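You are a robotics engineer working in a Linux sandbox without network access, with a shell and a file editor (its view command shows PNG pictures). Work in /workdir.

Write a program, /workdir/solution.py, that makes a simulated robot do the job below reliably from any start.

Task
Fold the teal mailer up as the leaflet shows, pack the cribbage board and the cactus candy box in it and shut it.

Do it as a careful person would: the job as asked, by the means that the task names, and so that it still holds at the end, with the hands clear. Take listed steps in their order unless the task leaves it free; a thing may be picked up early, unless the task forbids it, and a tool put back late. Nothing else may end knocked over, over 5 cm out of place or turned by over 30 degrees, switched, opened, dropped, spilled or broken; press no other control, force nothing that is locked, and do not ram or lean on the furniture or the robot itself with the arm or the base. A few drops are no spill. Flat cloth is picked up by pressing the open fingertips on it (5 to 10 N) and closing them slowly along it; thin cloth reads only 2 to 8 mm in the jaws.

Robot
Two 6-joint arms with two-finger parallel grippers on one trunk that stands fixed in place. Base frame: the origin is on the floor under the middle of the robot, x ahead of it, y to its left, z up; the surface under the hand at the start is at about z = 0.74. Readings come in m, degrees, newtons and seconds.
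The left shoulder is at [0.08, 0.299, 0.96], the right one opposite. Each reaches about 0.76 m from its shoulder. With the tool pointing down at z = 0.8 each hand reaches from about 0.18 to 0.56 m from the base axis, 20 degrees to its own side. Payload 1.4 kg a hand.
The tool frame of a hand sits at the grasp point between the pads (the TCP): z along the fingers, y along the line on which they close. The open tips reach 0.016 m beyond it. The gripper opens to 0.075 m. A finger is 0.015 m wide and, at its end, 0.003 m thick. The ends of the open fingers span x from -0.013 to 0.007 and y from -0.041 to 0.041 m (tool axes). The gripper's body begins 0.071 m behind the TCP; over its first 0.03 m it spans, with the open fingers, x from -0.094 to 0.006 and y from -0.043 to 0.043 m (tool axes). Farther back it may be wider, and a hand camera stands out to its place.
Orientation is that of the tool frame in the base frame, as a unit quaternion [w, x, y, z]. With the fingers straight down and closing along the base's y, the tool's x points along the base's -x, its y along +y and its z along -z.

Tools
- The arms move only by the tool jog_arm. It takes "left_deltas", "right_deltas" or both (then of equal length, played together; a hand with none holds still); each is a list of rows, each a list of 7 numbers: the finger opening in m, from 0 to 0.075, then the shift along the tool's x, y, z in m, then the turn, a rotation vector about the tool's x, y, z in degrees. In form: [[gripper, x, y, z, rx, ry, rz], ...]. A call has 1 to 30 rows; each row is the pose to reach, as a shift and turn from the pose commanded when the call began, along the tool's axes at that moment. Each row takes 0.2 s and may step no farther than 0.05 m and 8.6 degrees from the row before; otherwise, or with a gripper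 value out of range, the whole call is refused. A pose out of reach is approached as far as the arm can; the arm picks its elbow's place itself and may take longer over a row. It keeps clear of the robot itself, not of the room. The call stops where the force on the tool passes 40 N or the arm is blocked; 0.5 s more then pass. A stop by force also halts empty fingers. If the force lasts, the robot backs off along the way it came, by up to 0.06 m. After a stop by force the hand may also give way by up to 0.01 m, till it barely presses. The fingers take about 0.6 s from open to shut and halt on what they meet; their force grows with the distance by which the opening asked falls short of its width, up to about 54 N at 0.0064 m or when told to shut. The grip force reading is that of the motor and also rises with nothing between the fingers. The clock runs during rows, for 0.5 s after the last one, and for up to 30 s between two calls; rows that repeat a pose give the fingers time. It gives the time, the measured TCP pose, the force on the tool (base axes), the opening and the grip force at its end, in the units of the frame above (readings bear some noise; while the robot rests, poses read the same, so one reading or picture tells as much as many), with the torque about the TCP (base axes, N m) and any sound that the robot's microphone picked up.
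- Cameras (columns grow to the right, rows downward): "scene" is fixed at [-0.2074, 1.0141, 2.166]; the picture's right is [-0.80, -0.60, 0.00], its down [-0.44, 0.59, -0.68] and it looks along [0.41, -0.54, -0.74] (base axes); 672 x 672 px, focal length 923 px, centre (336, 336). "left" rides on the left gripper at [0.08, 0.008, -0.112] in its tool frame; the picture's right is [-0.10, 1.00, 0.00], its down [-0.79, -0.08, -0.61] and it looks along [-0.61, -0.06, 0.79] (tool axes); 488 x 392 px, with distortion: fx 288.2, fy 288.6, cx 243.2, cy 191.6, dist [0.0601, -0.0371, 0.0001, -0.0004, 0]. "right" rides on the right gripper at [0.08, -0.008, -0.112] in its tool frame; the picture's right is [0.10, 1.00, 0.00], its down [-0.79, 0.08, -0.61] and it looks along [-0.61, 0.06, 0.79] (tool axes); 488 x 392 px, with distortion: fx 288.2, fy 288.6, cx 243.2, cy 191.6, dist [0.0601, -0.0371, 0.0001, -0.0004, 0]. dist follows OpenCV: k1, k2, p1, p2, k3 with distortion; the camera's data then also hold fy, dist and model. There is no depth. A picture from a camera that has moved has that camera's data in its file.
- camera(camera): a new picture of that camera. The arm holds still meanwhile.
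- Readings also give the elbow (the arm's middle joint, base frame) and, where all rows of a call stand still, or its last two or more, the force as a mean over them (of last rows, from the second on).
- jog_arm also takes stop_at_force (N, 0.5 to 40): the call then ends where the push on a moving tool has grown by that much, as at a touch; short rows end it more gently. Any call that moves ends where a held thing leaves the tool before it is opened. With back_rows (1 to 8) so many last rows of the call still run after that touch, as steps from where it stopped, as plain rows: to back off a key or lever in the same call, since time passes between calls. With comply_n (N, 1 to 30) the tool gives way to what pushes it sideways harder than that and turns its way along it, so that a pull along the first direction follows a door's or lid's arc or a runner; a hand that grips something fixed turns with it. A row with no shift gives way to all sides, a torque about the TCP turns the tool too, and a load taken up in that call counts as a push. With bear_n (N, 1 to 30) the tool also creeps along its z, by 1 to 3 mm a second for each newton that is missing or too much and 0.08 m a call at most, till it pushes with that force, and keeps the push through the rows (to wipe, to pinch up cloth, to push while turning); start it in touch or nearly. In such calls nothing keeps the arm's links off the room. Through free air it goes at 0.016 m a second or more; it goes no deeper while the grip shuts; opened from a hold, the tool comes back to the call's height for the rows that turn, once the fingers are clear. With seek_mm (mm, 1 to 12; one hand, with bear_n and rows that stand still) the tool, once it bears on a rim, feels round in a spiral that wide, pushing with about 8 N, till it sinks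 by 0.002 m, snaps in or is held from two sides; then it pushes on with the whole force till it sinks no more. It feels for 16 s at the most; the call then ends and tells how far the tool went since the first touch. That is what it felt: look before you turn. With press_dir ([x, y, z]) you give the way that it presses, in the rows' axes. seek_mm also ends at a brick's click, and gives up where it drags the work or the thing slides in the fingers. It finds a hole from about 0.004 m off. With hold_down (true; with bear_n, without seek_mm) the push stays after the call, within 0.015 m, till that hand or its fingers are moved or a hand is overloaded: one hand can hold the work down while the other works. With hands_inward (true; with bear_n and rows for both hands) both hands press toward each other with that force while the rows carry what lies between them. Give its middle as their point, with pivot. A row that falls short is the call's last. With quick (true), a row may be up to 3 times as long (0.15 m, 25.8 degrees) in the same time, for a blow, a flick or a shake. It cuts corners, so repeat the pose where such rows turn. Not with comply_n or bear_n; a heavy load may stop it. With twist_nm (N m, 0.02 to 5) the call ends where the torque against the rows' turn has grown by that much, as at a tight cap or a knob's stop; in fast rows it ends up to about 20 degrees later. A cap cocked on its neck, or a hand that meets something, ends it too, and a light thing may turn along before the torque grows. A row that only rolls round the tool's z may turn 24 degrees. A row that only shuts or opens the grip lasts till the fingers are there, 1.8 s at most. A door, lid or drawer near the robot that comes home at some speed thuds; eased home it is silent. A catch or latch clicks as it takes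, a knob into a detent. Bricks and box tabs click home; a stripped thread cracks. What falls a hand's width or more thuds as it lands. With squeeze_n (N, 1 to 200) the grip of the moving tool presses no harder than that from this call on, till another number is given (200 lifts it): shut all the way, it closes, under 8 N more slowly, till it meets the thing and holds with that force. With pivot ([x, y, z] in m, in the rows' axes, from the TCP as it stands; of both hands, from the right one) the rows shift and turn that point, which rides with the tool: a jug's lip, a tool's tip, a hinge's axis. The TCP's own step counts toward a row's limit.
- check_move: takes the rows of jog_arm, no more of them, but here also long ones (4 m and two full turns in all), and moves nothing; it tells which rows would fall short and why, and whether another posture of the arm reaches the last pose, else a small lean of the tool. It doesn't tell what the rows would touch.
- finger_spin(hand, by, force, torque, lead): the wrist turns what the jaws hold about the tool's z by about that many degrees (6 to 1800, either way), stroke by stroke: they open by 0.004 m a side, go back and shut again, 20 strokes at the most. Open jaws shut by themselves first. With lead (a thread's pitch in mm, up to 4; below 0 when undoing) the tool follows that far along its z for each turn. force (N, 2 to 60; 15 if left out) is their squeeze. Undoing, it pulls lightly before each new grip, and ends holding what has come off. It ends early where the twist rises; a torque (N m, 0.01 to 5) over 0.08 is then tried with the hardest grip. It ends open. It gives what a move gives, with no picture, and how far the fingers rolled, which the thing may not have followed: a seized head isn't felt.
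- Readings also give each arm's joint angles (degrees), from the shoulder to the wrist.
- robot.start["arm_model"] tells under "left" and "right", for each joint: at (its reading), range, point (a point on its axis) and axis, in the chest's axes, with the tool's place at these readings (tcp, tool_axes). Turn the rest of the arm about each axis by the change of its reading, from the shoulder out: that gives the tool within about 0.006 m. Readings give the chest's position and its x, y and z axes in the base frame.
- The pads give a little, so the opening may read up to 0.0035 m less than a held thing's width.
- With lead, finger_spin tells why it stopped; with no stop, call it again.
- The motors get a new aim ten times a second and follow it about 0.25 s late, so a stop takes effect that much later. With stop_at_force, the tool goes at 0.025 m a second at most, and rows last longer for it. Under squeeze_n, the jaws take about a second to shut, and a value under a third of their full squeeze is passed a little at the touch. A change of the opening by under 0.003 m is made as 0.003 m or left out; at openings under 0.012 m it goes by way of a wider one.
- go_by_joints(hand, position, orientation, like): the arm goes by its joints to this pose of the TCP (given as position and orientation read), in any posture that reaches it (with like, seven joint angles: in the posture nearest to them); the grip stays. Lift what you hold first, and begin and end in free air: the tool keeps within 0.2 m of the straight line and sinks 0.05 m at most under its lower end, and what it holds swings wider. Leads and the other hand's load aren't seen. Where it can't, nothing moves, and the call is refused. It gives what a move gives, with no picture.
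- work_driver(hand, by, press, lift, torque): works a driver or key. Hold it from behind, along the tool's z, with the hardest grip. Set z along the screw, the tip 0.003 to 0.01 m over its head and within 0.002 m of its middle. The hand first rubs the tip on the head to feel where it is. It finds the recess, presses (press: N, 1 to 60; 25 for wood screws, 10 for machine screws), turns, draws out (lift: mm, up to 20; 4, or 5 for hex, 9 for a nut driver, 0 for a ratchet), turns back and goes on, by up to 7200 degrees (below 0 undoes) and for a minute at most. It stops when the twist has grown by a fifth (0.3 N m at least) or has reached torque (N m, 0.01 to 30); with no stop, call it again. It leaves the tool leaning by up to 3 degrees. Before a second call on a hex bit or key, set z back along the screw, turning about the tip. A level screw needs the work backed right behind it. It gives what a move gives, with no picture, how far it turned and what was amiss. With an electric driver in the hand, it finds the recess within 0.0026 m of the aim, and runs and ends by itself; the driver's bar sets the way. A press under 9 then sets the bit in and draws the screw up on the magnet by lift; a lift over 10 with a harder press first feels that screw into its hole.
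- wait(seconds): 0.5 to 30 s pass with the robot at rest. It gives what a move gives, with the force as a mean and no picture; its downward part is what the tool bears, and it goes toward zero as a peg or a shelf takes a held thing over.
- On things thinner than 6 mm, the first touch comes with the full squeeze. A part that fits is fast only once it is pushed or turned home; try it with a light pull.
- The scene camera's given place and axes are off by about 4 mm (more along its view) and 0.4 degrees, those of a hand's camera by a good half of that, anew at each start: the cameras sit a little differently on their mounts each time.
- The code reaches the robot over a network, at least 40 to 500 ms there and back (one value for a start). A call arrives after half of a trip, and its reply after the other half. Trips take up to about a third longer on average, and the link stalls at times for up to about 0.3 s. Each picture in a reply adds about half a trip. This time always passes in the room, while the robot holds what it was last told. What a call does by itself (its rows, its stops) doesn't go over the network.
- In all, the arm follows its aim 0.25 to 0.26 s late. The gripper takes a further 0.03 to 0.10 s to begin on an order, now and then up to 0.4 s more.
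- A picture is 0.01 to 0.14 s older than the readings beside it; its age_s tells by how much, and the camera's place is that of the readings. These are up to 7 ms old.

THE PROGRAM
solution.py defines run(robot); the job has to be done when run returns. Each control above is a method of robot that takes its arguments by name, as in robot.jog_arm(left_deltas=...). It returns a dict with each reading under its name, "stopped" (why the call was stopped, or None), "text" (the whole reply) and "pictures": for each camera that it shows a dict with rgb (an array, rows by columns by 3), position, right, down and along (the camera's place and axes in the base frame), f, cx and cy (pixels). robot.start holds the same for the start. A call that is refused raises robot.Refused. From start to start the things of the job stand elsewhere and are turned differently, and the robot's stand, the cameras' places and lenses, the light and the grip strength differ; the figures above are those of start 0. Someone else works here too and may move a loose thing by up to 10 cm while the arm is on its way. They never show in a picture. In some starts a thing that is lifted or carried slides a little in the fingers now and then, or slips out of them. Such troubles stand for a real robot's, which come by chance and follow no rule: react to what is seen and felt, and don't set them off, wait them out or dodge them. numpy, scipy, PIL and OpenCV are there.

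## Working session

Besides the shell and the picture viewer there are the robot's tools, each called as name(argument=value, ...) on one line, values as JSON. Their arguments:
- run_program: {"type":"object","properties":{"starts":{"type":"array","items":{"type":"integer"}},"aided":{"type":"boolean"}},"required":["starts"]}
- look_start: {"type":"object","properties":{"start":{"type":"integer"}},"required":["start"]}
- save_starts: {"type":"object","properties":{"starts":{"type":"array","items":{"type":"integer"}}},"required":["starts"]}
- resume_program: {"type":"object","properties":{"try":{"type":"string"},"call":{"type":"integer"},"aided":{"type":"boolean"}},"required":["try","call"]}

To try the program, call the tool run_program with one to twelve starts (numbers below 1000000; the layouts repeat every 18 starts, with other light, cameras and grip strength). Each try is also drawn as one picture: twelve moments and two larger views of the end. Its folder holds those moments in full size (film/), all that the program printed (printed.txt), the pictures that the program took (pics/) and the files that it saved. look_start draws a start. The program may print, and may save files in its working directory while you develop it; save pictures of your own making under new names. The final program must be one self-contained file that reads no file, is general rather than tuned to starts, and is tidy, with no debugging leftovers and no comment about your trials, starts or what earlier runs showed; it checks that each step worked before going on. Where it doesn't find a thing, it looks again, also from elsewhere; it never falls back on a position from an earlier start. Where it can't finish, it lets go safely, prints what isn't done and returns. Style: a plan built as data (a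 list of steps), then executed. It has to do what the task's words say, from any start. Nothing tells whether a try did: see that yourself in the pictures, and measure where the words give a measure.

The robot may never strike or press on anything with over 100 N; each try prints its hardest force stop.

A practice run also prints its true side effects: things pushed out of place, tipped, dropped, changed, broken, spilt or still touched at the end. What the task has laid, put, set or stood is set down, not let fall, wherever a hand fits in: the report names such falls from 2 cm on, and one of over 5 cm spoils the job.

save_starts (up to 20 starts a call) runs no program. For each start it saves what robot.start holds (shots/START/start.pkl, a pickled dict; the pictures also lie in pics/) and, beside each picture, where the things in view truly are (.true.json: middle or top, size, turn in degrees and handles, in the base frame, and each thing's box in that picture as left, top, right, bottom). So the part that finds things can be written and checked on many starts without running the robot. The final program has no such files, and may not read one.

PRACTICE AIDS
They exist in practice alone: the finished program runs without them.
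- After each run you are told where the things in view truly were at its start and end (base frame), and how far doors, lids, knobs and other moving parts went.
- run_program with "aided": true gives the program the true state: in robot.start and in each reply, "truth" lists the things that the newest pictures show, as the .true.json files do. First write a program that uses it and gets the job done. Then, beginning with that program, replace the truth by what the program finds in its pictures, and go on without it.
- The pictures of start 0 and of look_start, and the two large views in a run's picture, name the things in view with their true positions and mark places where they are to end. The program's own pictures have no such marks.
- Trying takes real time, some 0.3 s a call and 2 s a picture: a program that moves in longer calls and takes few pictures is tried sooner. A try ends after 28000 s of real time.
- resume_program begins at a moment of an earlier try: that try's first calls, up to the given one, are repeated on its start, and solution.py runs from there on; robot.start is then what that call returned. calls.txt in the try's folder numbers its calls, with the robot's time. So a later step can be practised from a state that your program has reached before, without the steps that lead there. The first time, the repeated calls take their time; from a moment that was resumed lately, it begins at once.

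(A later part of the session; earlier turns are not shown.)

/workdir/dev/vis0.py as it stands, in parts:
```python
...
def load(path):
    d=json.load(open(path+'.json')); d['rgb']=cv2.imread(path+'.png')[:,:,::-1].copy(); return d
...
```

```bash
cd /workdir; ls; ls dev runs; cat solution.py
```

```text
dev
pics
runs
shots
solution.py
start0
dev:
__pycache__
bot2.py
card.py
kin.py
lib.py
mont.py
tips.py
vis0.py

runs:
002_start0
003_start0
004_start11
005_start11
006_start14
007_start11
008_start11
009_start11
import sys; sys.path.insert(0,'/workdir/dev')
from bot2 import *
def run(robot):
    b=Bot2(robot); P=b.P
    zr=(-.6,0,-1);xr=(1,0,0)
    zl=(0,.42,-.9);xl=(-1,0,0); g=.06
    def L(y,z): 
        G=P((-60,y,z),zl,xl); s=np.sign(G[2,1]); return G@T(None,[0,s*g/2,0])
    b.go(left=P((-100,-60,150),(0,0,-1),(0,-1,0)),right=P((100,-60,150),(0,0,-1),(0,-1,0)),gl=g,gr=0); b.look('left'); b.look('right')
    b.go(left=L(-118,80),right=P((65,20,80),zr,xr)); b.look('left'); b.look('right')
    b.go(left=L(-118,15),right=P((65,20,15),zr,xr)); b.look('left')
    b.go(right=P((65,20,3),zr,xr)); b.go(Fr=(-2,0,-14),hold=2); b.show('hold',['right'])
    for z in (6,3,1.5):
        b.go(left=L(-117.5,z),hold=2); b.show('z%d'%z,['left'])
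    for y in (-114,-110,-106):
        b.go(left=L(y,2),v=.004,hold=2); b.show('y%d'%y,['left'])
    b.cam('left')
    for a in (4,8,12,16,20,26,32,40,50):
        r=53; b.go(left=L(-51.5-r*np.cos(np.radians(a)),2+63*np.sin(np.radians(a)))); b.show('a%d'%a,['left'])
        if a in(12,32): b.cam('left')
    b.go(left=L(-130,40),v=.01);b.show('free',['left']); b.cam('left')
    b.go(left=L(-125,6),v=.01);b.show('free',['left'])
    for y,z in ((-95,8),(-70,30),(-50,35),(-110,30),(-30,35),(-100,35),(-10,30),(-90,40)):
        b.go(left=L(y,z),v=.01,hold=2); b.show('y%d z%d'%(y,z),['left'])
        if y in(-50,-30,-10): b.cam('left')
    b.r.wait(seconds=10); b.go(gl=g); b.show('end')
```

```bash
cd /workdir/dev; cat kin.py lib.py bot2.py
```

```text
import numpy as np
from scipy.spatial.transform import Rotation as Rot
def rv(v): 
    v=np.asarray(v,float); a=np.linalg.norm(v)
    if a<1e-12: return np.eye(3)
    k=v/a; K=np.array([[0,-k[2],k[1]],[k[2],0,-k[0]],[-k[1],k[0],0]])
    return np.eye(3)+np.sin(a)*K+(1-np.cos(a))*K@K
def logR(R): return Rot.from_matrix(R).as_rotvec()
def Rx(d): return rv([np.radians(d),0,0])
def Ry(d): return rv([0,np.radians(d),0])
def Rz(d): return rv([0,0,np.radians(d)])
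def T(R=None,p=(0,0,0)):
    M=np.eye(4)
    if R is not None: M[:3,:3]=R
    M[:3,3]=p; return M
def inv(M): return T(M[:3,:3].T,-M[:3,:3].T@M[:3,3])
def q2R(q): return Rot.from_quat([q[1],q[2],q[3],q[0]]).as_matrix()
def R2q(R):
    q=Rot.from_matrix(R).as_quat(); return [float(q[3]),float(q[0]),float(q[1]),float(q[2])]
DOWN=np.diag([-1.,1,-1])
def tool(z,x):
    z=np.array(z,float); z/=np.linalg.norm(z); x=np.array(x,float); x-=z*(x@z); x/=np.linalg.norm(x)
    return np.c_[x,np.cross(z,x),z]
IDX=[0,1,3,4,5,6]
class Arm:
    def __init__(s,start,hand):
        m=start['arm_model'][hand]; c=np.array(start['chest position'])
        s.q0=np.radians(np.array(m['at'])[IDX]); s.lim=np.radians(np.array(m['range'])[IDX])
        s.pt=np.array(m['point'])[IDX]+c; a=np.array(m['axis'])[IDX]; s.ax=a/np.linalg.norm(a,axis=1)[:,None]
        R=np.array(m['tool_axes']).T; u,_,v=np.linalg.svd(R)
        s.T0=T(u@v,np.array(m['tcp'])+c)
    def fk(s,q,full=False):
        M=np.eye(4); P=[];A=[]
        for i in range(6):
            P.append(M[:3,:3]@s.pt[i]+M[:3,3]); A.append(M[:3,:3]@s.ax[i])
            R=rv(s.ax[i]*(q[i]-s.q0[i])); M=M@T(R,s.pt[i]-R@s.pt[i])
        M=M@s.T0
        if not full: return M
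        P=np.array(P);A=np.array(A)
        J=np.r_[np.cross(A,M[:3,3]-P).T,A.T]
        return M,J,P
    def ik(s,G,q=None,n=60,margin=0):
        if q is None: q=s.seed(G)
        q=np.array(q,float); W=np.array([1,1,1,.2,.2,.2])
        lo=s.lim[:,0]+np.radians(margin);hi=s.lim[:,1]-np.radians(margin)
        for i in range(n):
            M,J,_=s.fk(q,True)
            e=np.r_[G[:3,3]-M[:3,3],logR(G[:3,:3]@M[:3,:3].T)]*W
            if np.linalg.norm(e)<1e-5: break
            J=J*W[:,None]
            d=np.linalg.solve(J.T@J+1e-5*np.eye(6),J.T@e)
            d*=min(1,0.4/np.abs(d).max())
            q=np.clip(q+d,lo,hi)
        return q,np.linalg.norm(e)
    def seed(s,G):
        w=G[:3,3]-0.17*G[:3,2]-s.pt[0]; a=np.arctan2(w[1],w[0])*s.ax[0][2]
        return np.r_[a,np.radians([35,90,50,90,0])]
import numpy as np, json, pickle
from kin import *
np.set_printoptions(precision=4,suppress=True,linewidth=200)
H=('left','right')
def reading(r,h): return T(q2R(r[h+'_orientation']),r[h+'_position'])
def interp(A,B,t):
    return T(rv(logR(B[:3,:3]@A[:3,:3].T)*t)@A[:3,:3],A[:3,3]*(1-t)+B[:3,3]*t)
def dist(A,B): return np.linalg.norm(A[:3,3]-B[:3,3]),np.degrees(np.linalg.norm(logR(B[:3,:3]@A[:3,:3].T)))
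class Bot:
    def __init__(s,robot):
        s.r=robot; s.last=robot.start
        s.cmd={h:reading(s.last,h) for h in H}; s.grip={h:0.075 for h in H}
        s.arm={h:Arm(pickle.load(open('/workdir/shots/0/start.pkl','rb')),h) for h in H}
        s.truth={}; s.log=[]
    def rec(s,kind,**k):
        s.log.append(dict(kind=kind,cmd={h:s.cmd[h].copy() for h in H},r={a:b for a,b in s.last.items() if a not in('pictures','text','arm_model')},**k))
    def save(s): pickle.dump(s.log,open('log.pkl','wb'))
    def pose(s,h): return reading(s.last,h)
    def q(s,h): return np.radians(np.array(s.last[h+'_joint angles'])[IDX])
    def move(s,left=None,right=None,gl=None,gr=None,v=0.03,w=6,hold=0,**kw):
        way={h:([p] if isinstance(p,np.ndarray) else list(p)) for h,p in (('left',left),('right',right)) if p is not None}
        for h,g in (('left',gl),('right',gr)):
            if g is not None:
                s.grip[h]=g; way.setdefault(h,[s.cmd[h]])
        n=max(len(p) for p in way.values())
        for h in way: way[h]=[s.cmd[h]]+way[h]+[way[h][-1]]*(n-len(way[h]))
        rows={h:[] for h in way}
        for i in range(n):
            k=max(1,int(np.ceil(max(max(d[0]/v,d[1]/w) for d in (dist(way[h][i],way[h][i+1]) for h in way))-1e-6)))
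            for h in way: rows[h]+=[interp(way[h][i],way[h][i+1],(j+1)/k) for j in range(k)]
        for h in way: rows[h]+=[rows[h][-1]]*hold
        N=len(rows[h])
        for a in range(0,N,30):
            args={}
            for h in way:
                Ci=inv(s.cmd[h]); out=[]
                for P in rows[h][a:a+30]:
                    D=Ci@P; out.append([float(s.grip[h]),*map(float,D[:3,3]),*map(float,np.degrees(logR(D[:3,:3])))])
                args[h+'_deltas']=out
            r=s.r.jog_arm(**args,**kw); s.last=r
            for h in way: s.cmd[h]=rows[h][a:a+30][-1]
            extra={k:x for k,x in r.items() if not k.startswith(('left_','right_','chest')) and k not in('text','time','truth','pictures','stopped') and 'joints allow' not in k}
            if extra: print('   !',extra)
            if r['stopped'] or any('out of reach' in k for k in r):
                print('   stopped:',r['stopped'])
                for h in way: s.cmd[h]=s.pose(h)
                s.rec('stop'); break
            s.rec('move')
        return r
    def goj(s,h,G):
        q,e=s.arm[h].ik(G)
        like=np.degrees(np.insert(q,2,0)).tolist()
        s.last=s.r.go_by_joints(hand=h,position=G[:3,3].tolist(),orientation=R2q(G[:3,:3]),like=like); s.cmd[h]=G
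        return s.last
    def cam(s,c):
        r=s.r.camera(camera=c)
        for t in r.get('truth',[]): s.truth[t['name'].replace('teal mailer ','')]=t
        s.rec('cam',cam=c,pic=r['pictures'][c]); return r['pictures'][c]
    def show(s,tag,hs=H):
        for h in hs:
            P=s.pose(h); C=s.cmd[h]
            Mi=inv(getattr(s,'M',np.eye(4))); tip=lambda A:(Mi@A@[0,0,.016,1])[:3]*1000
            print(tag,h[0],'tip',tip(P).round(1),'err',(tip(P)-tip(C)).round(1),'F',(Mi[:3,:3]@s.last[h+'_wrist_force']).round(1),'gap',s.last[h+'_finger_gap'])
    def tr(s):
        T_={t['name'].replace('teal mailer ',''):t for t in s.last.get('truth',[])}
        s.truth.update(T_)
        m=T_.get('teal mailer',{})
        print('   T',m.get('centre'),m.get('yaw'),m.get('tilt'),' '.join(f"{''.join(w[0] for w in n.split())}={t['now']:.0f}" for n,t in sorted(T_.items()) if 'now' in t and abs(t['now'])>0.7))
from lib import *
from card import *
import warnings; warnings.simplefilter('ignore')
TIP=T(None,[0,0,.016])
KJ=np.array([80,80,80,5,5,5.]); DB=np.radians([.2,.6,.6,.5,.5,.4])
def se3(v): return T(rv(v[3:]),v[:3])
def dlog(A,B):
    D=inv(A)@B; return np.r_[D[:3,3],logR(D[:3,:3])]
class Cal:
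    def __init__(s,arm):
        s.a=arm; s.x=np.zeros(18); d=np.radians
        s.sig=np.r_[d([1.5,2,2,3,3,3]),[.003]*3,d([.4,.4,1]),[.015]*3,d([.3,.7,.3])]; s.obs=[]; s.loc=np.zeros(6)
    def true(s,q,x=None,loc=True):
        x=s.x if x is None else x
        F=s.a.fk(q+x[:6]); F[:3,3]-=s.a.pt[0]; F=se3(x[12:])@F; F[:3,3]+=s.a.pt[0]
        F=F@se3(x[6:12])@TIP
        return F@se3(s.loc) if loc else F
    def add(s,q,G,Hs):
        C=np.linalg.inv(Hs)+np.diag([.001**2]*3+[np.radians(.2)**2]*3); s.obs.append((q,G,np.linalg.cholesky(np.linalg.inv(C)).T))
        res=lambda x:np.concatenate([W@dlog(s.true(q,x,False),G) for q,G,W in s.obs[-25:]]+[x/s.sig])
        for it in range(2):
            e=res(s.x); J=np.array([(res(s.x+v)-e)/1e-6 for v in np.eye(18)*1e-6]).T
            s.x=s.x-np.linalg.lstsq(J,e,rcond=None)[0]
        r=dlog(s.true(q,None,False),G); P=np.diag([.001**2]*3+[np.radians(.2)**2]*3)
        s.loc=P@np.linalg.solve(C,r)
    def ik(s,G,q):
        for i in range(4):
            q,e=s.a.ik(s.a.fk(q)@inv(s.true(q))@G,q)
        return q,e
class Bot2(Bot):
    def __init__(s,robot):
        super().__init__(robot); s.cal={h:Cal(s.arm[h]) for h in H}
        s.qd={h:s.qr(h) for h in H}; s.des={h:s.tip(h) for h in H}; s.dirn={h:np.zeros(6) for h in H}; s.F={h:np.zeros(3) for h in H}
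        s.M=truthM(robot.start['truth']); s.dz={h:0. for h in H}; s.ang={}
    def qr(s,h): return s.arm[h].ik(s.pose(h),s.q(h))[0]
    def tip(s,h): return s.cal[h].true(s.qr(h))
    def P(s,p,z,x): return s.M@T(tool(z,x),np.array(p,float)/1000)
    def look(s,h):
        d=s.cam(h); mount=inv(s.pose(h)@TIP)@campose(d); G0=s.tip(h)
        X,i=fit_flat(d,G0@mount,s.M); G=s.M@X@inv(mount)
        Hs=np.diag(1/np.array([.0005]*3+[.003]*3)**2)*min(1,i['n']/120)**2
        print('   look',h,i['n'],round(i['rms'],2),((G-G0)[:3,3]*1000).round(1))
        if i['n']>40: s.cal[h].add(s.qr(h),G,Hs)
        s.des[h]=s.tip(h); s.qd[h]=s.qr(h)
    def go(s,left=None,right=None,gl=None,gr=None,Fl=None,Fr=None,v=.03,w=6,hold=1,ff=1.,**kw):
        way={h:([p] if isinstance(p,np.ndarray) else list(p)) for h,p in (('left',left),('right',right)) if p is not None}
        Fn={}
        for h,F in(('left',Fl),('right',Fr)):
            if F is not None: way.setdefault(h,[s.des[h]]); Fn[h]=s.M[:3,:3]@np.array(F,float)
        if not way: return s.move(gl=gl,gr=gr,hold=hold)
        n=max(len(p) for p in way.values())
        for h in way: way[h]=[s.des[h]]+way[h]+[way[h][-1]]*(n-len(way[h]))
        rows={h:[] for h in way}
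        for i in range(n):
            k=max(1,int(np.ceil(max(max(d[0]/v,d[1]/w) for d in (dist(way[h][i],way[h][i+1]) for h in way))-1e-6)))
            for h in way: rows[h]+=[interp(way[h][i],way[h][i+1],(j+1)/k) for j in range(k)]
        out={}
        for h in way:
            q=s.qd[h]; o=[]; F1=Fn.get(h,s.F[h])
            for j,G in enumerate(rows[h]):
                qn,e=s.cal[h].ik(G,q); dq=qn-q; q=qn
                if e>1e-3: print('   IK fails',h,e,np.degrees(q).round())
                s.dirn[h]=np.clip(s.dirn[h]+dq/np.radians(.15),-1,1)
                Mq,J,_=s.arm[h].fk(q,True); r=Mq[:3,2]*.016; Jt=J[:3]+np.cross(J[3:].T,r).T
                F=s.F[h]+(F1-s.F[h])*min(1,(j+1)/min(3,len(rows[h])))
                o.append(s.arm[h].fk(q+ff*DB*s.dirn[h]+Jt.T@F/KJ))
            s.qd[h]=q; s.des[h]=rows[h][-1]; s.F[h]=F1; out[h]=o
        return s.move(**out,gl=gl,gr=gr,v=.048,w=8.4,hold=hold,**kw)
    def show(s,tag,hs=H):
        Mi=inv(s.M); o=tag
        for h in hs:
            p=(Mi@s.tip(h))[:3,3]*1000; d=(Mi@s.des[h])[:3,3]*1000
            o+=f" | {h[0]} {p.round(1)} e{(p-d).round(1)} F{(Mi[:3,:3]@s.last[h+'_wrist_force']).round(1)}"
        T_={short(t['name']):t for t in s.last.get('truth',[])}; s.ang.update({n:t['now'] for n,t in T_.items() if 'now' in t})
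        m=T_.get('tm')
        if m: o+=f" | M {(Mi@[*m['centre'],1])[:2].__mul__(1000).round()} {(m['yaw']-np.degrees(np.arctan2(s.M[1,0],s.M[0,0]))+180)%360-180:.0f} t{m['tilt']}"
        o+=' '+' '.join(f"{n}={t['now']:.0f}" for n,t in sorted(T_.items()) if abs(t.get('now',0))>.7)
        print(o.replace('[ ','[').replace('  ',' ').replace('  ',' '))
```

```bash
cd /workdir/dev; cat card.py vis0.py tips.py mont.py
```

```text
import numpy as np, cv2
from kin import *
from vis0 import project, campose, load
from scipy.ndimage import map_coordinates
TH=0.003
def sym(half): return half+[(-x,y) for x,y in half[::-1]]
def symy(half): return half+[(x,-y) for x,y in half[::-1]]
def build(outl):
    P={}
    def add(n,par,piv,ax,poly): P[n]=dict(parent=par,piv=np.array([*piv,1.5])/1000,ax=np.array([*ax,0.]),poly=np.array(poly,float)/1000)
    add('base',None,(0,0),(1,0),sym([(88.3,-51.5),(88.3,51.5)]))
    add('fw','base',(0,-51.5),(-1,0),outl['fw'])
    add('bw','base',(0,51.5),(1,0),outl['bw'])
    add('l','bw',(0,114.6),(1,0),outl['l'])
    add('tf','l',(0,214),(1,0),outl['tf'])
    for s,c in((1,'r'),(-1,'l')):
        m=lambda poly,t=1:[(s*x,t*y) for x,y in poly][::s*t]
        add(c+'fe','fw',(s*85,0),(0,-s),m(outl['ear'],-1))
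        add(c+'be','bw',(s*85,0),(0,-s),m(outl['ear']))
        add(c+'ow','base',(s*88.3,0),(0,-s),m(outl['ow']))
        add(c+'wt',c+'ow',(s*151.3,0),(0,-s),m(outl['wt']))
        add(c+'iw',c+'wt',(s*158.1,0),(0,-s),m(outl['iw']))
        add(c+'lw','l',(s*77.3,0),(0,-s),m(outl['lw']))
    return P
OUT=dict(fw=sym([(85.5,-114.6),(85.5,-51.5)]),bw=sym([(85.5,51.5),(85.5,114.6)]),l=sym([(78.1,114.6),(78.1,214.2)]),
 tf=sym([(72.6,214),(72.5,252),(66.4,265.4),(53,271.6)]),
 ear=[(85,55),(128,55),(132.4,58.5),(132.4,96.8),(107,111.4),(85,112.4)],
 ow=symy([(88.3,-53.3),(152.3,-53.1)]),wt=symy([(151.3,-48.8),(158.1,-48.8)]),iw=symy([(158.1,-48.8),(219.5,-45.9)]),
 lw=[(77.3,115.6),(97.9,123.3),(118.5,141.5),(131.2,159.8),(131,189.4),(77.3,208.2)])
PAN=build(OUT)
def frames(ang,PAN=None):
    PAN=PAN or globals()['PAN']
    F={}
    for n,p in PAN.items():
        if p['parent'] is None: F[n]=np.eye(4); continue
        R=rv(p['ax']*np.radians(ang.get(n,0.))); F[n]=F[p['parent']]@T(R,p['piv']-R@p['piv'])
    return F
def inside(poly,q,m=0):
    e=np.roll(poly,-1,0)-poly; n=np.c_[e[:,1],-e[:,0]]; n/=np.linalg.norm(n,axis=1)[:,None]
    return (q@n.T-(poly*n).sum(1)<m).all(-1)
def flat_edges(PAN,step=0.004):
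    pts=[];nr=[];own=[]
    for n,p in PAN.items():
        poly=p['poly']
        for k,(a,b) in enumerate(zip(poly,np.roll(poly,-1,0))):
            L=np.linalg.norm(b-a); t=(b-a)/L; nn=np.array([t[1],-t[0]]); N=max(1,int(L/step))
            for j in range(N):
                q=a+t*L*(j+.5)/N
                if any(inside(o['poly'],q+nn*0.005) for o in PAN.values()): continue
                if n=='fw' and abs(q[0])<.014: continue
                if n[1:]=='iw' and abs(q[1])<.011: continue
                pts.append(q);nr.append(nn);own.append((n,k))
    return np.array(pts),np.array(nr),own
def teal(rgb):
    f=rgb.astype(np.float32); return (f[...,1]+f[...,2])/2-f[...,0]
def fit_flat(d,C,M,ranges=(25,15,8,4,3,2),show=False,PAN=PAN):
    """C: camera pose in base; returns camera pose in mailer frame"""
    pts,nr,own=flat_edges(PAN); P=np.c_[pts,np.full(len(pts),TH)]; N=np.c_[nr,np.zeros(len(nr))]
    X0=inv(M)@C; X=X0.copy(); f=d['rgb'].astype(np.float32); te=teal(d['rgb']); val=f.max(2); h,w=te.shape
    rel=te/(val+10)
    for rg in ranges:
        uv=project(d,X,P); tg=project(d,X,P+np.cross([0,0,1],N)*1e-3)-uv; n=np.c_[tg[:,1],-tg[:,0]]; n/=np.linalg.norm(n,axis=1)[:,None]+1e-12
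        n*=np.sign(((project(d,X,P+N*1e-3)-uv)*n).sum(1))[:,None]
        s=np.arange(-rg-3,rg+3.1,.5); S=uv[:,None]+n[:,None]*s[None,:,None]-.5
        samp=lambda im:map_coordinates(im,[S[...,1],S[...,0]],order=1,cval=np.nan)
        r=samp(rel); g=samp(np.maximum(te,0))
        sc=g[:,:-4]-g[:,4:]; sc=sc[:,4:-4]
        ok=(r[:,:-12]>.2)&(r[:,12:]<.1)
        sc=np.nan_to_num(sc); j=np.where(ok,sc,0).argmax(1); i=np.arange(len(j)); good=ok[i,j]&(j>0)&(j<sc.shape[1]-1)
        good&=((P-X[:3,3])@X[:3,2]>0.03)
        out=np.nanmin(np.stack([r[i,np.minimum(j+k,r.shape[1]-1)] for k in (12,14,16,18,20,24)]),0); good&=out<-.12
        j=np.clip(j,1,sc.shape[1]-2); a,b,c=sc[i,j-1],sc[i,j],sc[i,j+1]
        off=s[j+6]+.5*np.clip(.5*(a-c)/np.minimum(a-2*b+c,-1e-6),-1,1)
        tgt=uv+n*(off[:,None]+.3)
        for it in range(4):
            res=lambda Y:((project(d,Y,P[good])-tgt[good])*n[good]).sum(1)
            e=res(X); up=lambda v:X@T(rv(v[3:]),v[:3])
            J=np.array([(res(up(np.eye(6)[k]*1e-5))-e)/1e-5 for k in range(6)]).T
            W=1/(1+(e/max(rg/4,.5))**2)
            D=inv(X0)@X; x=np.r_[D[:3,3],logR(D[:3,:3])]; Pr=np.diag(1/np.array([.015]*3+[.06]*3)**2)
            X=up(-np.linalg.solve(J.T@(J*W[:,None])+Pr,J.T@(W*e)+Pr@x))
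    e=res(X)
    return X,dict(n=int(good.sum()),rms=float(np.sqrt(np.median(e**2))),tgt=tgt,good=good,own=own,P=P,N=N)
def backproj(d,X,uv,z=TH):
    K=np.array([[d['f'],0,d['cx']],[0,d.get('fy',d['f']),d['cy']],[0,0,1]])
    q=cv2.undistortPoints(np.array(uv,float).reshape(-1,1,2),K,np.array(d.get('dist',np.zeros(5)),float)).reshape(-1,2)
    r=np.c_[q,np.ones(len(q))]@X[:3,:3].T
    return X[:3,3]+r*((z-X[2,3])/r[:,2])[:,None]
NOM={'fw':(0,-82.7),'bw':(0,83.4),'l':(0,164.6),'tf':(0,242.1),'rfe':(107.55,-81.5),'rbe':(107.55,81.6),'row':(120,0),'rwt':(154.9,0),'riw':(188.8,0),'rlw':(100.3,164.2)}
for _k in list(NOM):
    if _k[0]=='r': NOM['l'+_k[1:]]=(-NOM[_k][0],NOM[_k][1])
def short(n): return ''.join(w[0] for w in n.replace('teal mailer ','').split())
def truthM(tr):
    """true pose of the flat blank from the parts' centres"""
    A=[];B=[]
    for t in tr:
        if t['name']=='teal mailer': A.append((0,0));B.append(t['centre'][:2]);y=t['yaw']
        elif 'now' in t and abs(t['now'])<2: A.append(NOM[short(t['name'])]);B.append(t['centre'][:2])
    A=np.array(A)/1000;B=np.array(B); a=(A-A.mean(0))@[1,1j];b=(B-B.mean(0))@[1,1j]
    th=np.degrees(np.angle((b*a.conj()).sum())) if len(A)>2 else y
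    R=Rz(th); return T(R,[*(B.mean(0)-R[:2,:2]@A.mean(0)),0.74])
import numpy as np, json, cv2
from kin import *
def load(path):
    d=json.load(open(path+'.json')); d['rgb']=cv2.imread(path+'.png')[:,:,::-1].copy(); return d
def campose(d):
    R=np.c_[d['right'],d['down'],d['along']]; u,_,v=np.linalg.svd(R); return T(u@v,d['position'])
def project(d,C,P):
    Q=(P-C[:3,3])@C[:3,:3]; z=np.maximum(Q[...,2],1e-4); x=Q[...,0]/z; y=Q[...,1]/z
    if 'dist' in d:
        k1,k2,p1,p2,k3=d['dist']; r2=np.minimum(x*x+y*y,1.6); g=1+k1*r2+k2*r2*r2+k3*r2**3
        x,y=x*g+2*p1*x*y+p2*(r2+2*x*x),y*g+p1*(r2+2*y*y)+2*p2*x*y
    return np.stack([d['f']*x+d['cx'],d.get('fy',d['f'])*y+d['cy']],-1)
def rect(d,C,M,x0,x1,y0,y1,s,z=0.003):
    X,Y=np.meshgrid(np.arange(x0,x1,s),np.arange(y1,y0,-s))
    P=np.stack([X,Y,np.full_like(X,z)],-1)@M[:3,:3].T+M[:3,3]
    uv=project(d,C,P).astype(np.float32)-0.5
    return cv2.remap(d['rgb'],uv[...,0],uv[...,1],cv2.INTER_CUBIC)
import numpy as np, cv2
from scipy.ndimage import map_coordinates
def find_tip(rgb,guess,lean):
    """centroid of the last 30 px^2 of a fingertip; lean: columns per row along the finger"""
    f=rgb.astype(np.float32); u,v=np.round(guess).astype(int); R=22
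    win=f[v-R:v+R+8,u-R:u+R]; 
    dark=win.max(2); fg=np.median(win[dark<=np.percentile(dark,8)],0); bg=np.median(win[:8].reshape(-1,3),0)
    d=bg-fg
    if np.linalg.norm(d)<40: return None
    a=(bg-win)@d/(d@d)
    n,lab=cv2.connectedComponents((a>.5).astype(np.uint8)); k=np.bincount(lab[-1],minlength=n); k[0]=0
    if k.max()==0: return None
    m=lab==k.argmax(); ys,xs=np.nonzero(m); y0=ys.min(); x0=int(xs[ys<=y0+1].mean())
    if y0<6 or not 10<x0<2*R-10 or y0>2*R-8: return None
    sub=win[y0-6:y0+12,x0-10:x0+11]; ms=m[y0-6:y0+12,x0-10:x0+11].astype(np.uint8)
    ring=(cv2.dilate(ms,np.ones((9,9)))>0)&(cv2.dilate(ms,np.ones((5,5)))==0); core=cv2.erode(ms,np.ones((3,3)))>0
    if core.sum()<8: return None
    bg=np.median(sub[ring],0); fg=np.median(sub[core],0); d=bg-fg; a=(bg-sub)@d/(d@d)
    if np.std(a[ring])>.15: return None
    s=8; A=cv2.resize(a,None,fx=s,fy=s,interpolation=cv2.INTER_CUBIC)>.5
    A&=cv2.resize(cv2.dilate(ms,np.ones((5,5))),None,fx=s,fy=s,interpolation=cv2.INTER_NEAREST)>0
    ys,xs=np.nonzero(A); N=30*s*s
    if len(ys)<N: return None
    return np.array([u-R+x0-10+(xs[:N].mean()+.5)/s,v-R+y0-6+(ys[:N].mean()+.5)/s])
import sys,glob,os
from PIL import Image,ImageDraw
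def mont(files,out,cols=3,scale=1.0):
    ims=[Image.open(f).convert('RGB') for f in files]
    w=int(488*scale);h=int(392*scale)
    if all(i.size[0]==i.size[1] for i in ims): h=w
    W=Image.new('RGB',(w*cols,h*((len(ims)+cols-1)//cols)))
    for k,(i,f) in enumerate(zip(ims,files)):
        s=min(w/i.size[0],h/i.size[1]); i=i.resize((int(i.size[0]*s),int(i.size[1]*s)),Image.LANCZOS)
        ImageDraw.Draw(i).text((3,3),os.path.basename(f)[:-4],fill=(255,255,0))
        W.paste(i,(w*(k%cols),h*(k//cols)))
    W.save(out)
if __name__=='__main__':
    # mont.py run first last cols scale [pattern]
    d=sorted(glob.glob(f'/workdir/runs/{sys.argv[1]}*'))[-1]
    a,b=int(sys.argv[2]),int(sys.argv[3])
    pat=sys.argv[6] if len(sys.argv)>6 else ''
    fs=[f for f in sorted(glob.glob(d+'/pics/*.png')) if a<=int(os.path.basename(f).split('_')[0])<=b and pat in os.path.basename(f)]
    print(len(fs),[os.path.basename(f)[:-4] for f in fs])
    mont(fs,'/workdir/pics/m.png',int(sys.argv[4]),float(sys.argv[5]))
```

View /workdir/start0/pics/000_scene.png

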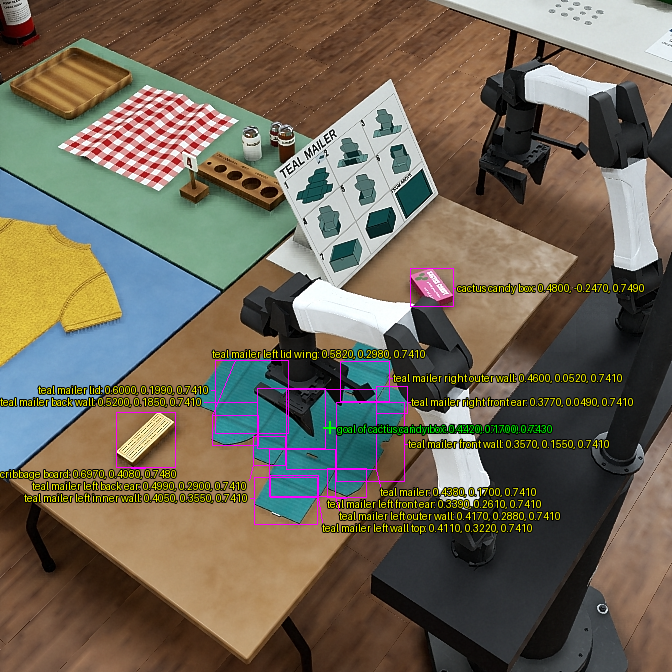

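```bash
cd /workdir; python3 -c "
import json,pickle
t=json.load(open('shots/11/pics/'+[f for f in __import__('os').listdir('shots/11/pics') if 'scene.true' in f][0]))
for x in (t if isinstance(t,list) else t.get('things',t)): print(x)
"; cat runs/009_start11/printed.txt; ls runs/009_start11 runs/009_start11/film
```

```text
{'name': 'teal mailer', 'centre': [0.408, 0.015, 0.741], 'size': [0.176, 0.103, 0.003], 'yaw': -99.0, 'tilt': 0, 'foot_top_z': [0.74, 0.743], 'box': [290, 230, 366, 299]}
{'name': 'cribbage board', 'centre': [0.529, 0.264, 0.748], 'size': [0.115, 0.042, 0.017], 'yaw': 51.0, 'tilt': 0, 'foot_top_z': [0.74, 0.757]}
{'name': 'teal mailer inside', 'top': [0.412, 0.014, 0.743], 'size': [0.132, 0.076], 'yaw': -99.0}
{'name': 'cactus candy box', 'centre': [0.23, -0.163, 0.749], 'size': [0.095, 0.055, 0.019], 'yaw': 91.0, 'tilt': 0, 'foot_top_z': [0.74, 0.759], 'box': [248, 327, 300, 384]}
{'name': 'teal mailer right front ear', 'centre': [0.31, -0.079, 0.741], 'handles': [[0.311, -0.096, 0.741]], 'moves': 'turns', 'axis': [-0.99, 0.16, 0.0], 'pivot': [0.312, -0.056, 0.741], 'now': -0.0, 'shut_open': [90.0, 0.0], 'box': [279, 298, 316, 322]}
{'name': 'teal mailer right outer wall', 'centre': [0.389, -0.104, 0.741], 'moves': 'turns', 'axis': [-0.99, 0.16, 0.0], 'pivot': [0.394, -0.073, 0.741], 'now': -0.0, 'shut_open': [90.0, 0.0], 'box': [312, 288, 378, 325]}
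{'name': 'teal mailer right wall top', 'centre': [0.383, -0.138, 0.741], 'moves': 'turns', 'axis': [-0.99, 0.16, 0.0], 'pivot': [0.384, -0.135, 0.741], 'now': -0.0, 'shut_open': [90.0, 0.0], 'box': [323, 312, 376, 326]}
{'name': 'teal mailer right inner wall', 'centre': [0.378, -0.172, 0.741], 'handles': [[0.374, -0.195, 0.741]], 'moves': 'turns', 'axis': [-0.99, 0.16, 0.0], 'pivot': [0.383, -0.141, 0.741], 'now': -0.0, 'shut_open': [90.0, 0.0], 'box': [324, 314, 386, 352]}
{'name': 'teal mailer front wall', 'centre': [0.326, 0.028, 0.741], 'moves': 'turns', 'axis': [0.16, 0.99, 0.0], 'pivot': [0.357, 0.023, 0.741], 'now': 0.0, 'shut_open': [90.0, 0.0], 'box': [259, 241, 312, 306]}
{'name': 'teal mailer right back ear', 'centre': [0.471, -0.104, 0.741], 'handles': [[0.465, -0.12, 0.741]], 'moves': 'turns', 'axis': [-0.99, 0.16, 0.0], 'pivot': [0.477, -0.082, 0.741], 'now': 0.0, 'shut_open': [90.0, 0.0], 'box': [367, 280, 400, 304]}
{'name': 'teal mailer back wall', 'centre': [0.49, 0.001, 0.741], 'moves': 'turns', 'axis': [-0.16, -0.99, 0.0], 'pivot': [0.459, 0.007, 0.741], 'now': -0.0, 'shut_open': [90.0, 0.0], 'box': [340, 225, 398, 287]}
{'name': 'teal mailer left front ear', 'centre': [0.344, 0.134, 0.741], 'handles': [[0.351, 0.15, 0.741]], 'moves': 'turns', 'axis': [0.99, -0.16, 0.0], 'pivot': [0.339, 0.112, 0.741], 'now': -0.0, 'shut_open': [90.0, 0.0], 'box': [259, 227, 289, 246]}
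{'name': 'teal mailer right lid wing', 'centre': [0.554, -0.11, 0.741], 'handles': [[0.56, -0.134, 0.741]], 'moves': 'turns', 'axis': [-0.99, 0.16, 0.0], 'pivot': [0.556, -0.087, 0.741], 'now': 0.0, 'shut_open': [90.0, 0.0], 'box': [397, 268, 444, 293]}
{'name': 'teal mailer left outer wall', 'centre': [0.427, 0.133, 0.741], 'moves': 'turns', 'axis': [0.99, -0.16, 0.0], 'pivot': [0.422, 0.102, 0.741], 'now': -0.0, 'shut_open': [90.0, 0.0], 'box': [282, 217, 339, 240]}
{'name': 'teal mailer lid', 'centre': [0.57, -0.011, 0.741], 'moves': 'turns', 'axis': [-0.16, -0.99, 0.0], 'pivot': [0.521, -0.003, 0.741], 'now': -0.0, 'shut_open': [90.0, 0.0], 'box': [371, 219, 445, 278]}
{'name': 'teal mailer left back ear', 'centre': [0.505, 0.108, 0.741], 'handles': [[0.504, 0.125, 0.741]], 'moves': 'turns', 'axis': [0.99, -0.16, 0.0], 'pivot': [0.504, 0.085, 0.741], 'now': 0.0, 'shut_open': [90.0, 0.0], 'box': [336, 213, 368, 231]}
   look left 280 0.14 [-4.1 -6.1  3.5]
   look right 218 0.14 [-2.3 -0.6  2. ]
   look left 173 0.13 [-0.   2.   1.9]
   look right 175 0.17 [ 0.3 -5.2 -3.6]
   look left 77 0.19 [ 0.2  4.  12.7]
hold | r [68.8 16.3 2.9] e[3.8 -3.7 -0.1] F[1.2 -0.6 17.1] | M [-0. 0.] 0 t0 
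z6 | l [-62.1 -91.7 30.4] e[-2.1 -1.4 11.8] F[-0.9 -4.5 12.1] | M [-0. 0.] 0 t0 
z3 | l [-62.1 -91.7 30.4] e[-2.1 -1.3 14.7] F[-0. -6.1 15.6] | M [-0. 0.] 0 t0 
z1 | l [-62.1 -91.7 30.3] e[-2.1 -1.3 16.1] F[0.4 -7.6 18. ] | M [-0. 0.] 0 t0 
y-114 | l [-61. -91.2 30.1] e[-1. -4.4 15.4] F[-0. -8.6 17.3] | M [-0. 0.] 0 t0 
y-110 | l [-60.5 -90.4 29. ] e[-0.5 -7.6 14.3] F[0.6 -8.8 18.2] | M [-0. 0.] 0 t0 
y-106 | l [-60.6 -90. 28.4] e[-0.6 -11.2 13.7] F[ 0.1 -10.7 20.8] | M [-0. 0.] 0 t0 
a4 | l [-60.4 -89.8 28.1] e[-0.4 -12.6 9. ] F[0.8 -8.5 14.4] | M [-0. 0.] 0 t0 
a8 | l [-60.4 -89.7 28.1] e[-0.4 -12.9 4.6] F[0.2 -6.9 9.1] | M [-0. 0.] 0 t0 
a12 | l [-61.4 -85.6 28.6] e[-1.4 -9.4 0.8] F[-0.3 -2.6 1. ] | M [-0. 0.] 0 t0 
a16 | l [-61.5 -85.5 28.6] e[-1.5 -10.2 -3.4] F[-0.2 -1.8 -0.1] | M [-0. 0.] 0 t0 
a20 | l [-59.3 -82.5 33.7] e[0.7 -8.4 -2.5] F[-0.3 -1.8 -0.3] | M [-0. 0.] 0 t0 
a26 | l [-57.6 -74.3 41.1] e[2.4 -2.3 -1.2] F[1.2 0.4 -0.9] | M [-0. 0.] 0 t0 
a32 | l [-58.4 -71.2 46.4] e[1.6 -1.9 -1.7] F[0.3 0. -0.6] | M [-0. 0.] 0 t0 
a40 | l [-58.9 -67. 54. ] e[1.1 -2.1 -1.2] F[0.1 -0.8 -1. ] | M [-0. 0.] 0 t0 
a50 | l [-59.7 -61.3 62.3] e[0.3 -2.9 -0.7] F[-0.8 -0.5 0.2] | M [-0. 0.] 0 t0 
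free | l [-60.9 -103.3 52.7] e[-0.9 -0.5 -0. ] F[0.7 0.1 0. ] | M [-0. 0.] 0 t0 
   ! {'stops so far': '1, the hardest at 40 N', 'stopped in row 5 (left hand)': 'the force on the tool passed its limit at 40 N (the readings are from after the stop); the commanded pose is now the measured one'}
   stopped: stopped in row 5 (left hand): the force on the tool passed its limit at 40 N (the readings are from after the stop); the commanded pose is now the measured one
free | l [-59.6 -100.9 30.4] e[0.4 -3.1 11.7] F[1.1 -0.1 0.5] | M [-0. 0.] 0 t0 
   ! {'stops so far': '1, the hardest at 40 N'}
y-95 z8 | l [-56.7 -96.9 25.5] e[ 3.3 -29.1 4.8] F[ 1.4 -13.8 22.4] | M [-0. 0.] 0 t0 
   ! {'stops so far': '1, the hardest at 40 N'}
y-70 z30 | l [-55.5 -42.8 44.9] e[4.5 0.1 2.2] F[-0.1 -1.5 0.4] | M [-2. 8.] -5 t0 
   ! {'stops so far': '1, the hardest at 40 N'}
y-50 z35 | l [-61.8 -29.8 41.8] e[-1.8 -7. -5.9] F[-0.5 -2.1 -0.9] | M [-2. 8.] -5 t0 
   ! {'stops so far': '1, the hardest at 40 N'}
y-110 z30 | l [-60.9 -82.6 41.4] e[-0.9 0.2 -1.3] F[0.6 1.2 -0.9] | M [-2. 8.] -5 t0 
   ! {'stops so far': '1, the hardest at 40 N'}
y-30 z35 | l [-62.1 -17.7 42.7] e[-2.1 -14.9 -4.9] F[-0.6 -4.5 -0.1] | M [-0. 11.] -4 t0 
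   ! {'stops so far': '1, the hardest at 40 N'}
y-100 z35 | l [-62.2 -71.8 46. ] e[-2.2 1. -1.7] F[0.1 0.2 -0.6] | M [0. 10.] -4 t0 
   ! {'stops so far': '1, the hardest at 40 N'}
y-10 z30 | l [-55.1 -1.4 38.6] e[ 4.9 -18.6 -4.1] F[-0.7 -8. 3.5] | M [3. 15.] -3 t0 
   ! {'stops so far': '1, the hardest at 40 N'}
y-90 z40 | l [-61. -62.6 49.2] e[-1. 0.2 -3.5] F[0.8 1.5 -1.1] | M [3. 15.] -3 t0 
   ! {'stops so far': '1, the hardest at 40 N'}
end | l [-61. -63.1 49.3] e[-1. -0.3 -3.4] F[1.2 0.7 -1.1] | r [67.2 22. 6.1] e[2.2 2. 3.1] F[1.4 -0.6 1.3] | M [3. 15.] -3 t0 
runs/009_start11:
calls.txt
film
film.png
pics
printed.txt
solution.py

runs/009_start11/film:
00_0s.png
01_9s.png
02_14s.png
03_20s.png
04_26s.png
05_31s.png
06_37s.png
07_43s.png
08_48s.png
09_55s.png
10_65s.png
11_66s.png
```

```bash
cd /workdir; python3 dev/mont.py 009 0 99 3 0.8 left
```

```text
11 ['000_left', '002_left', '006_left', '009_left', '020_left', '024_left', '030_left', '035_left', '041_left', '045_left', '049_left']
```

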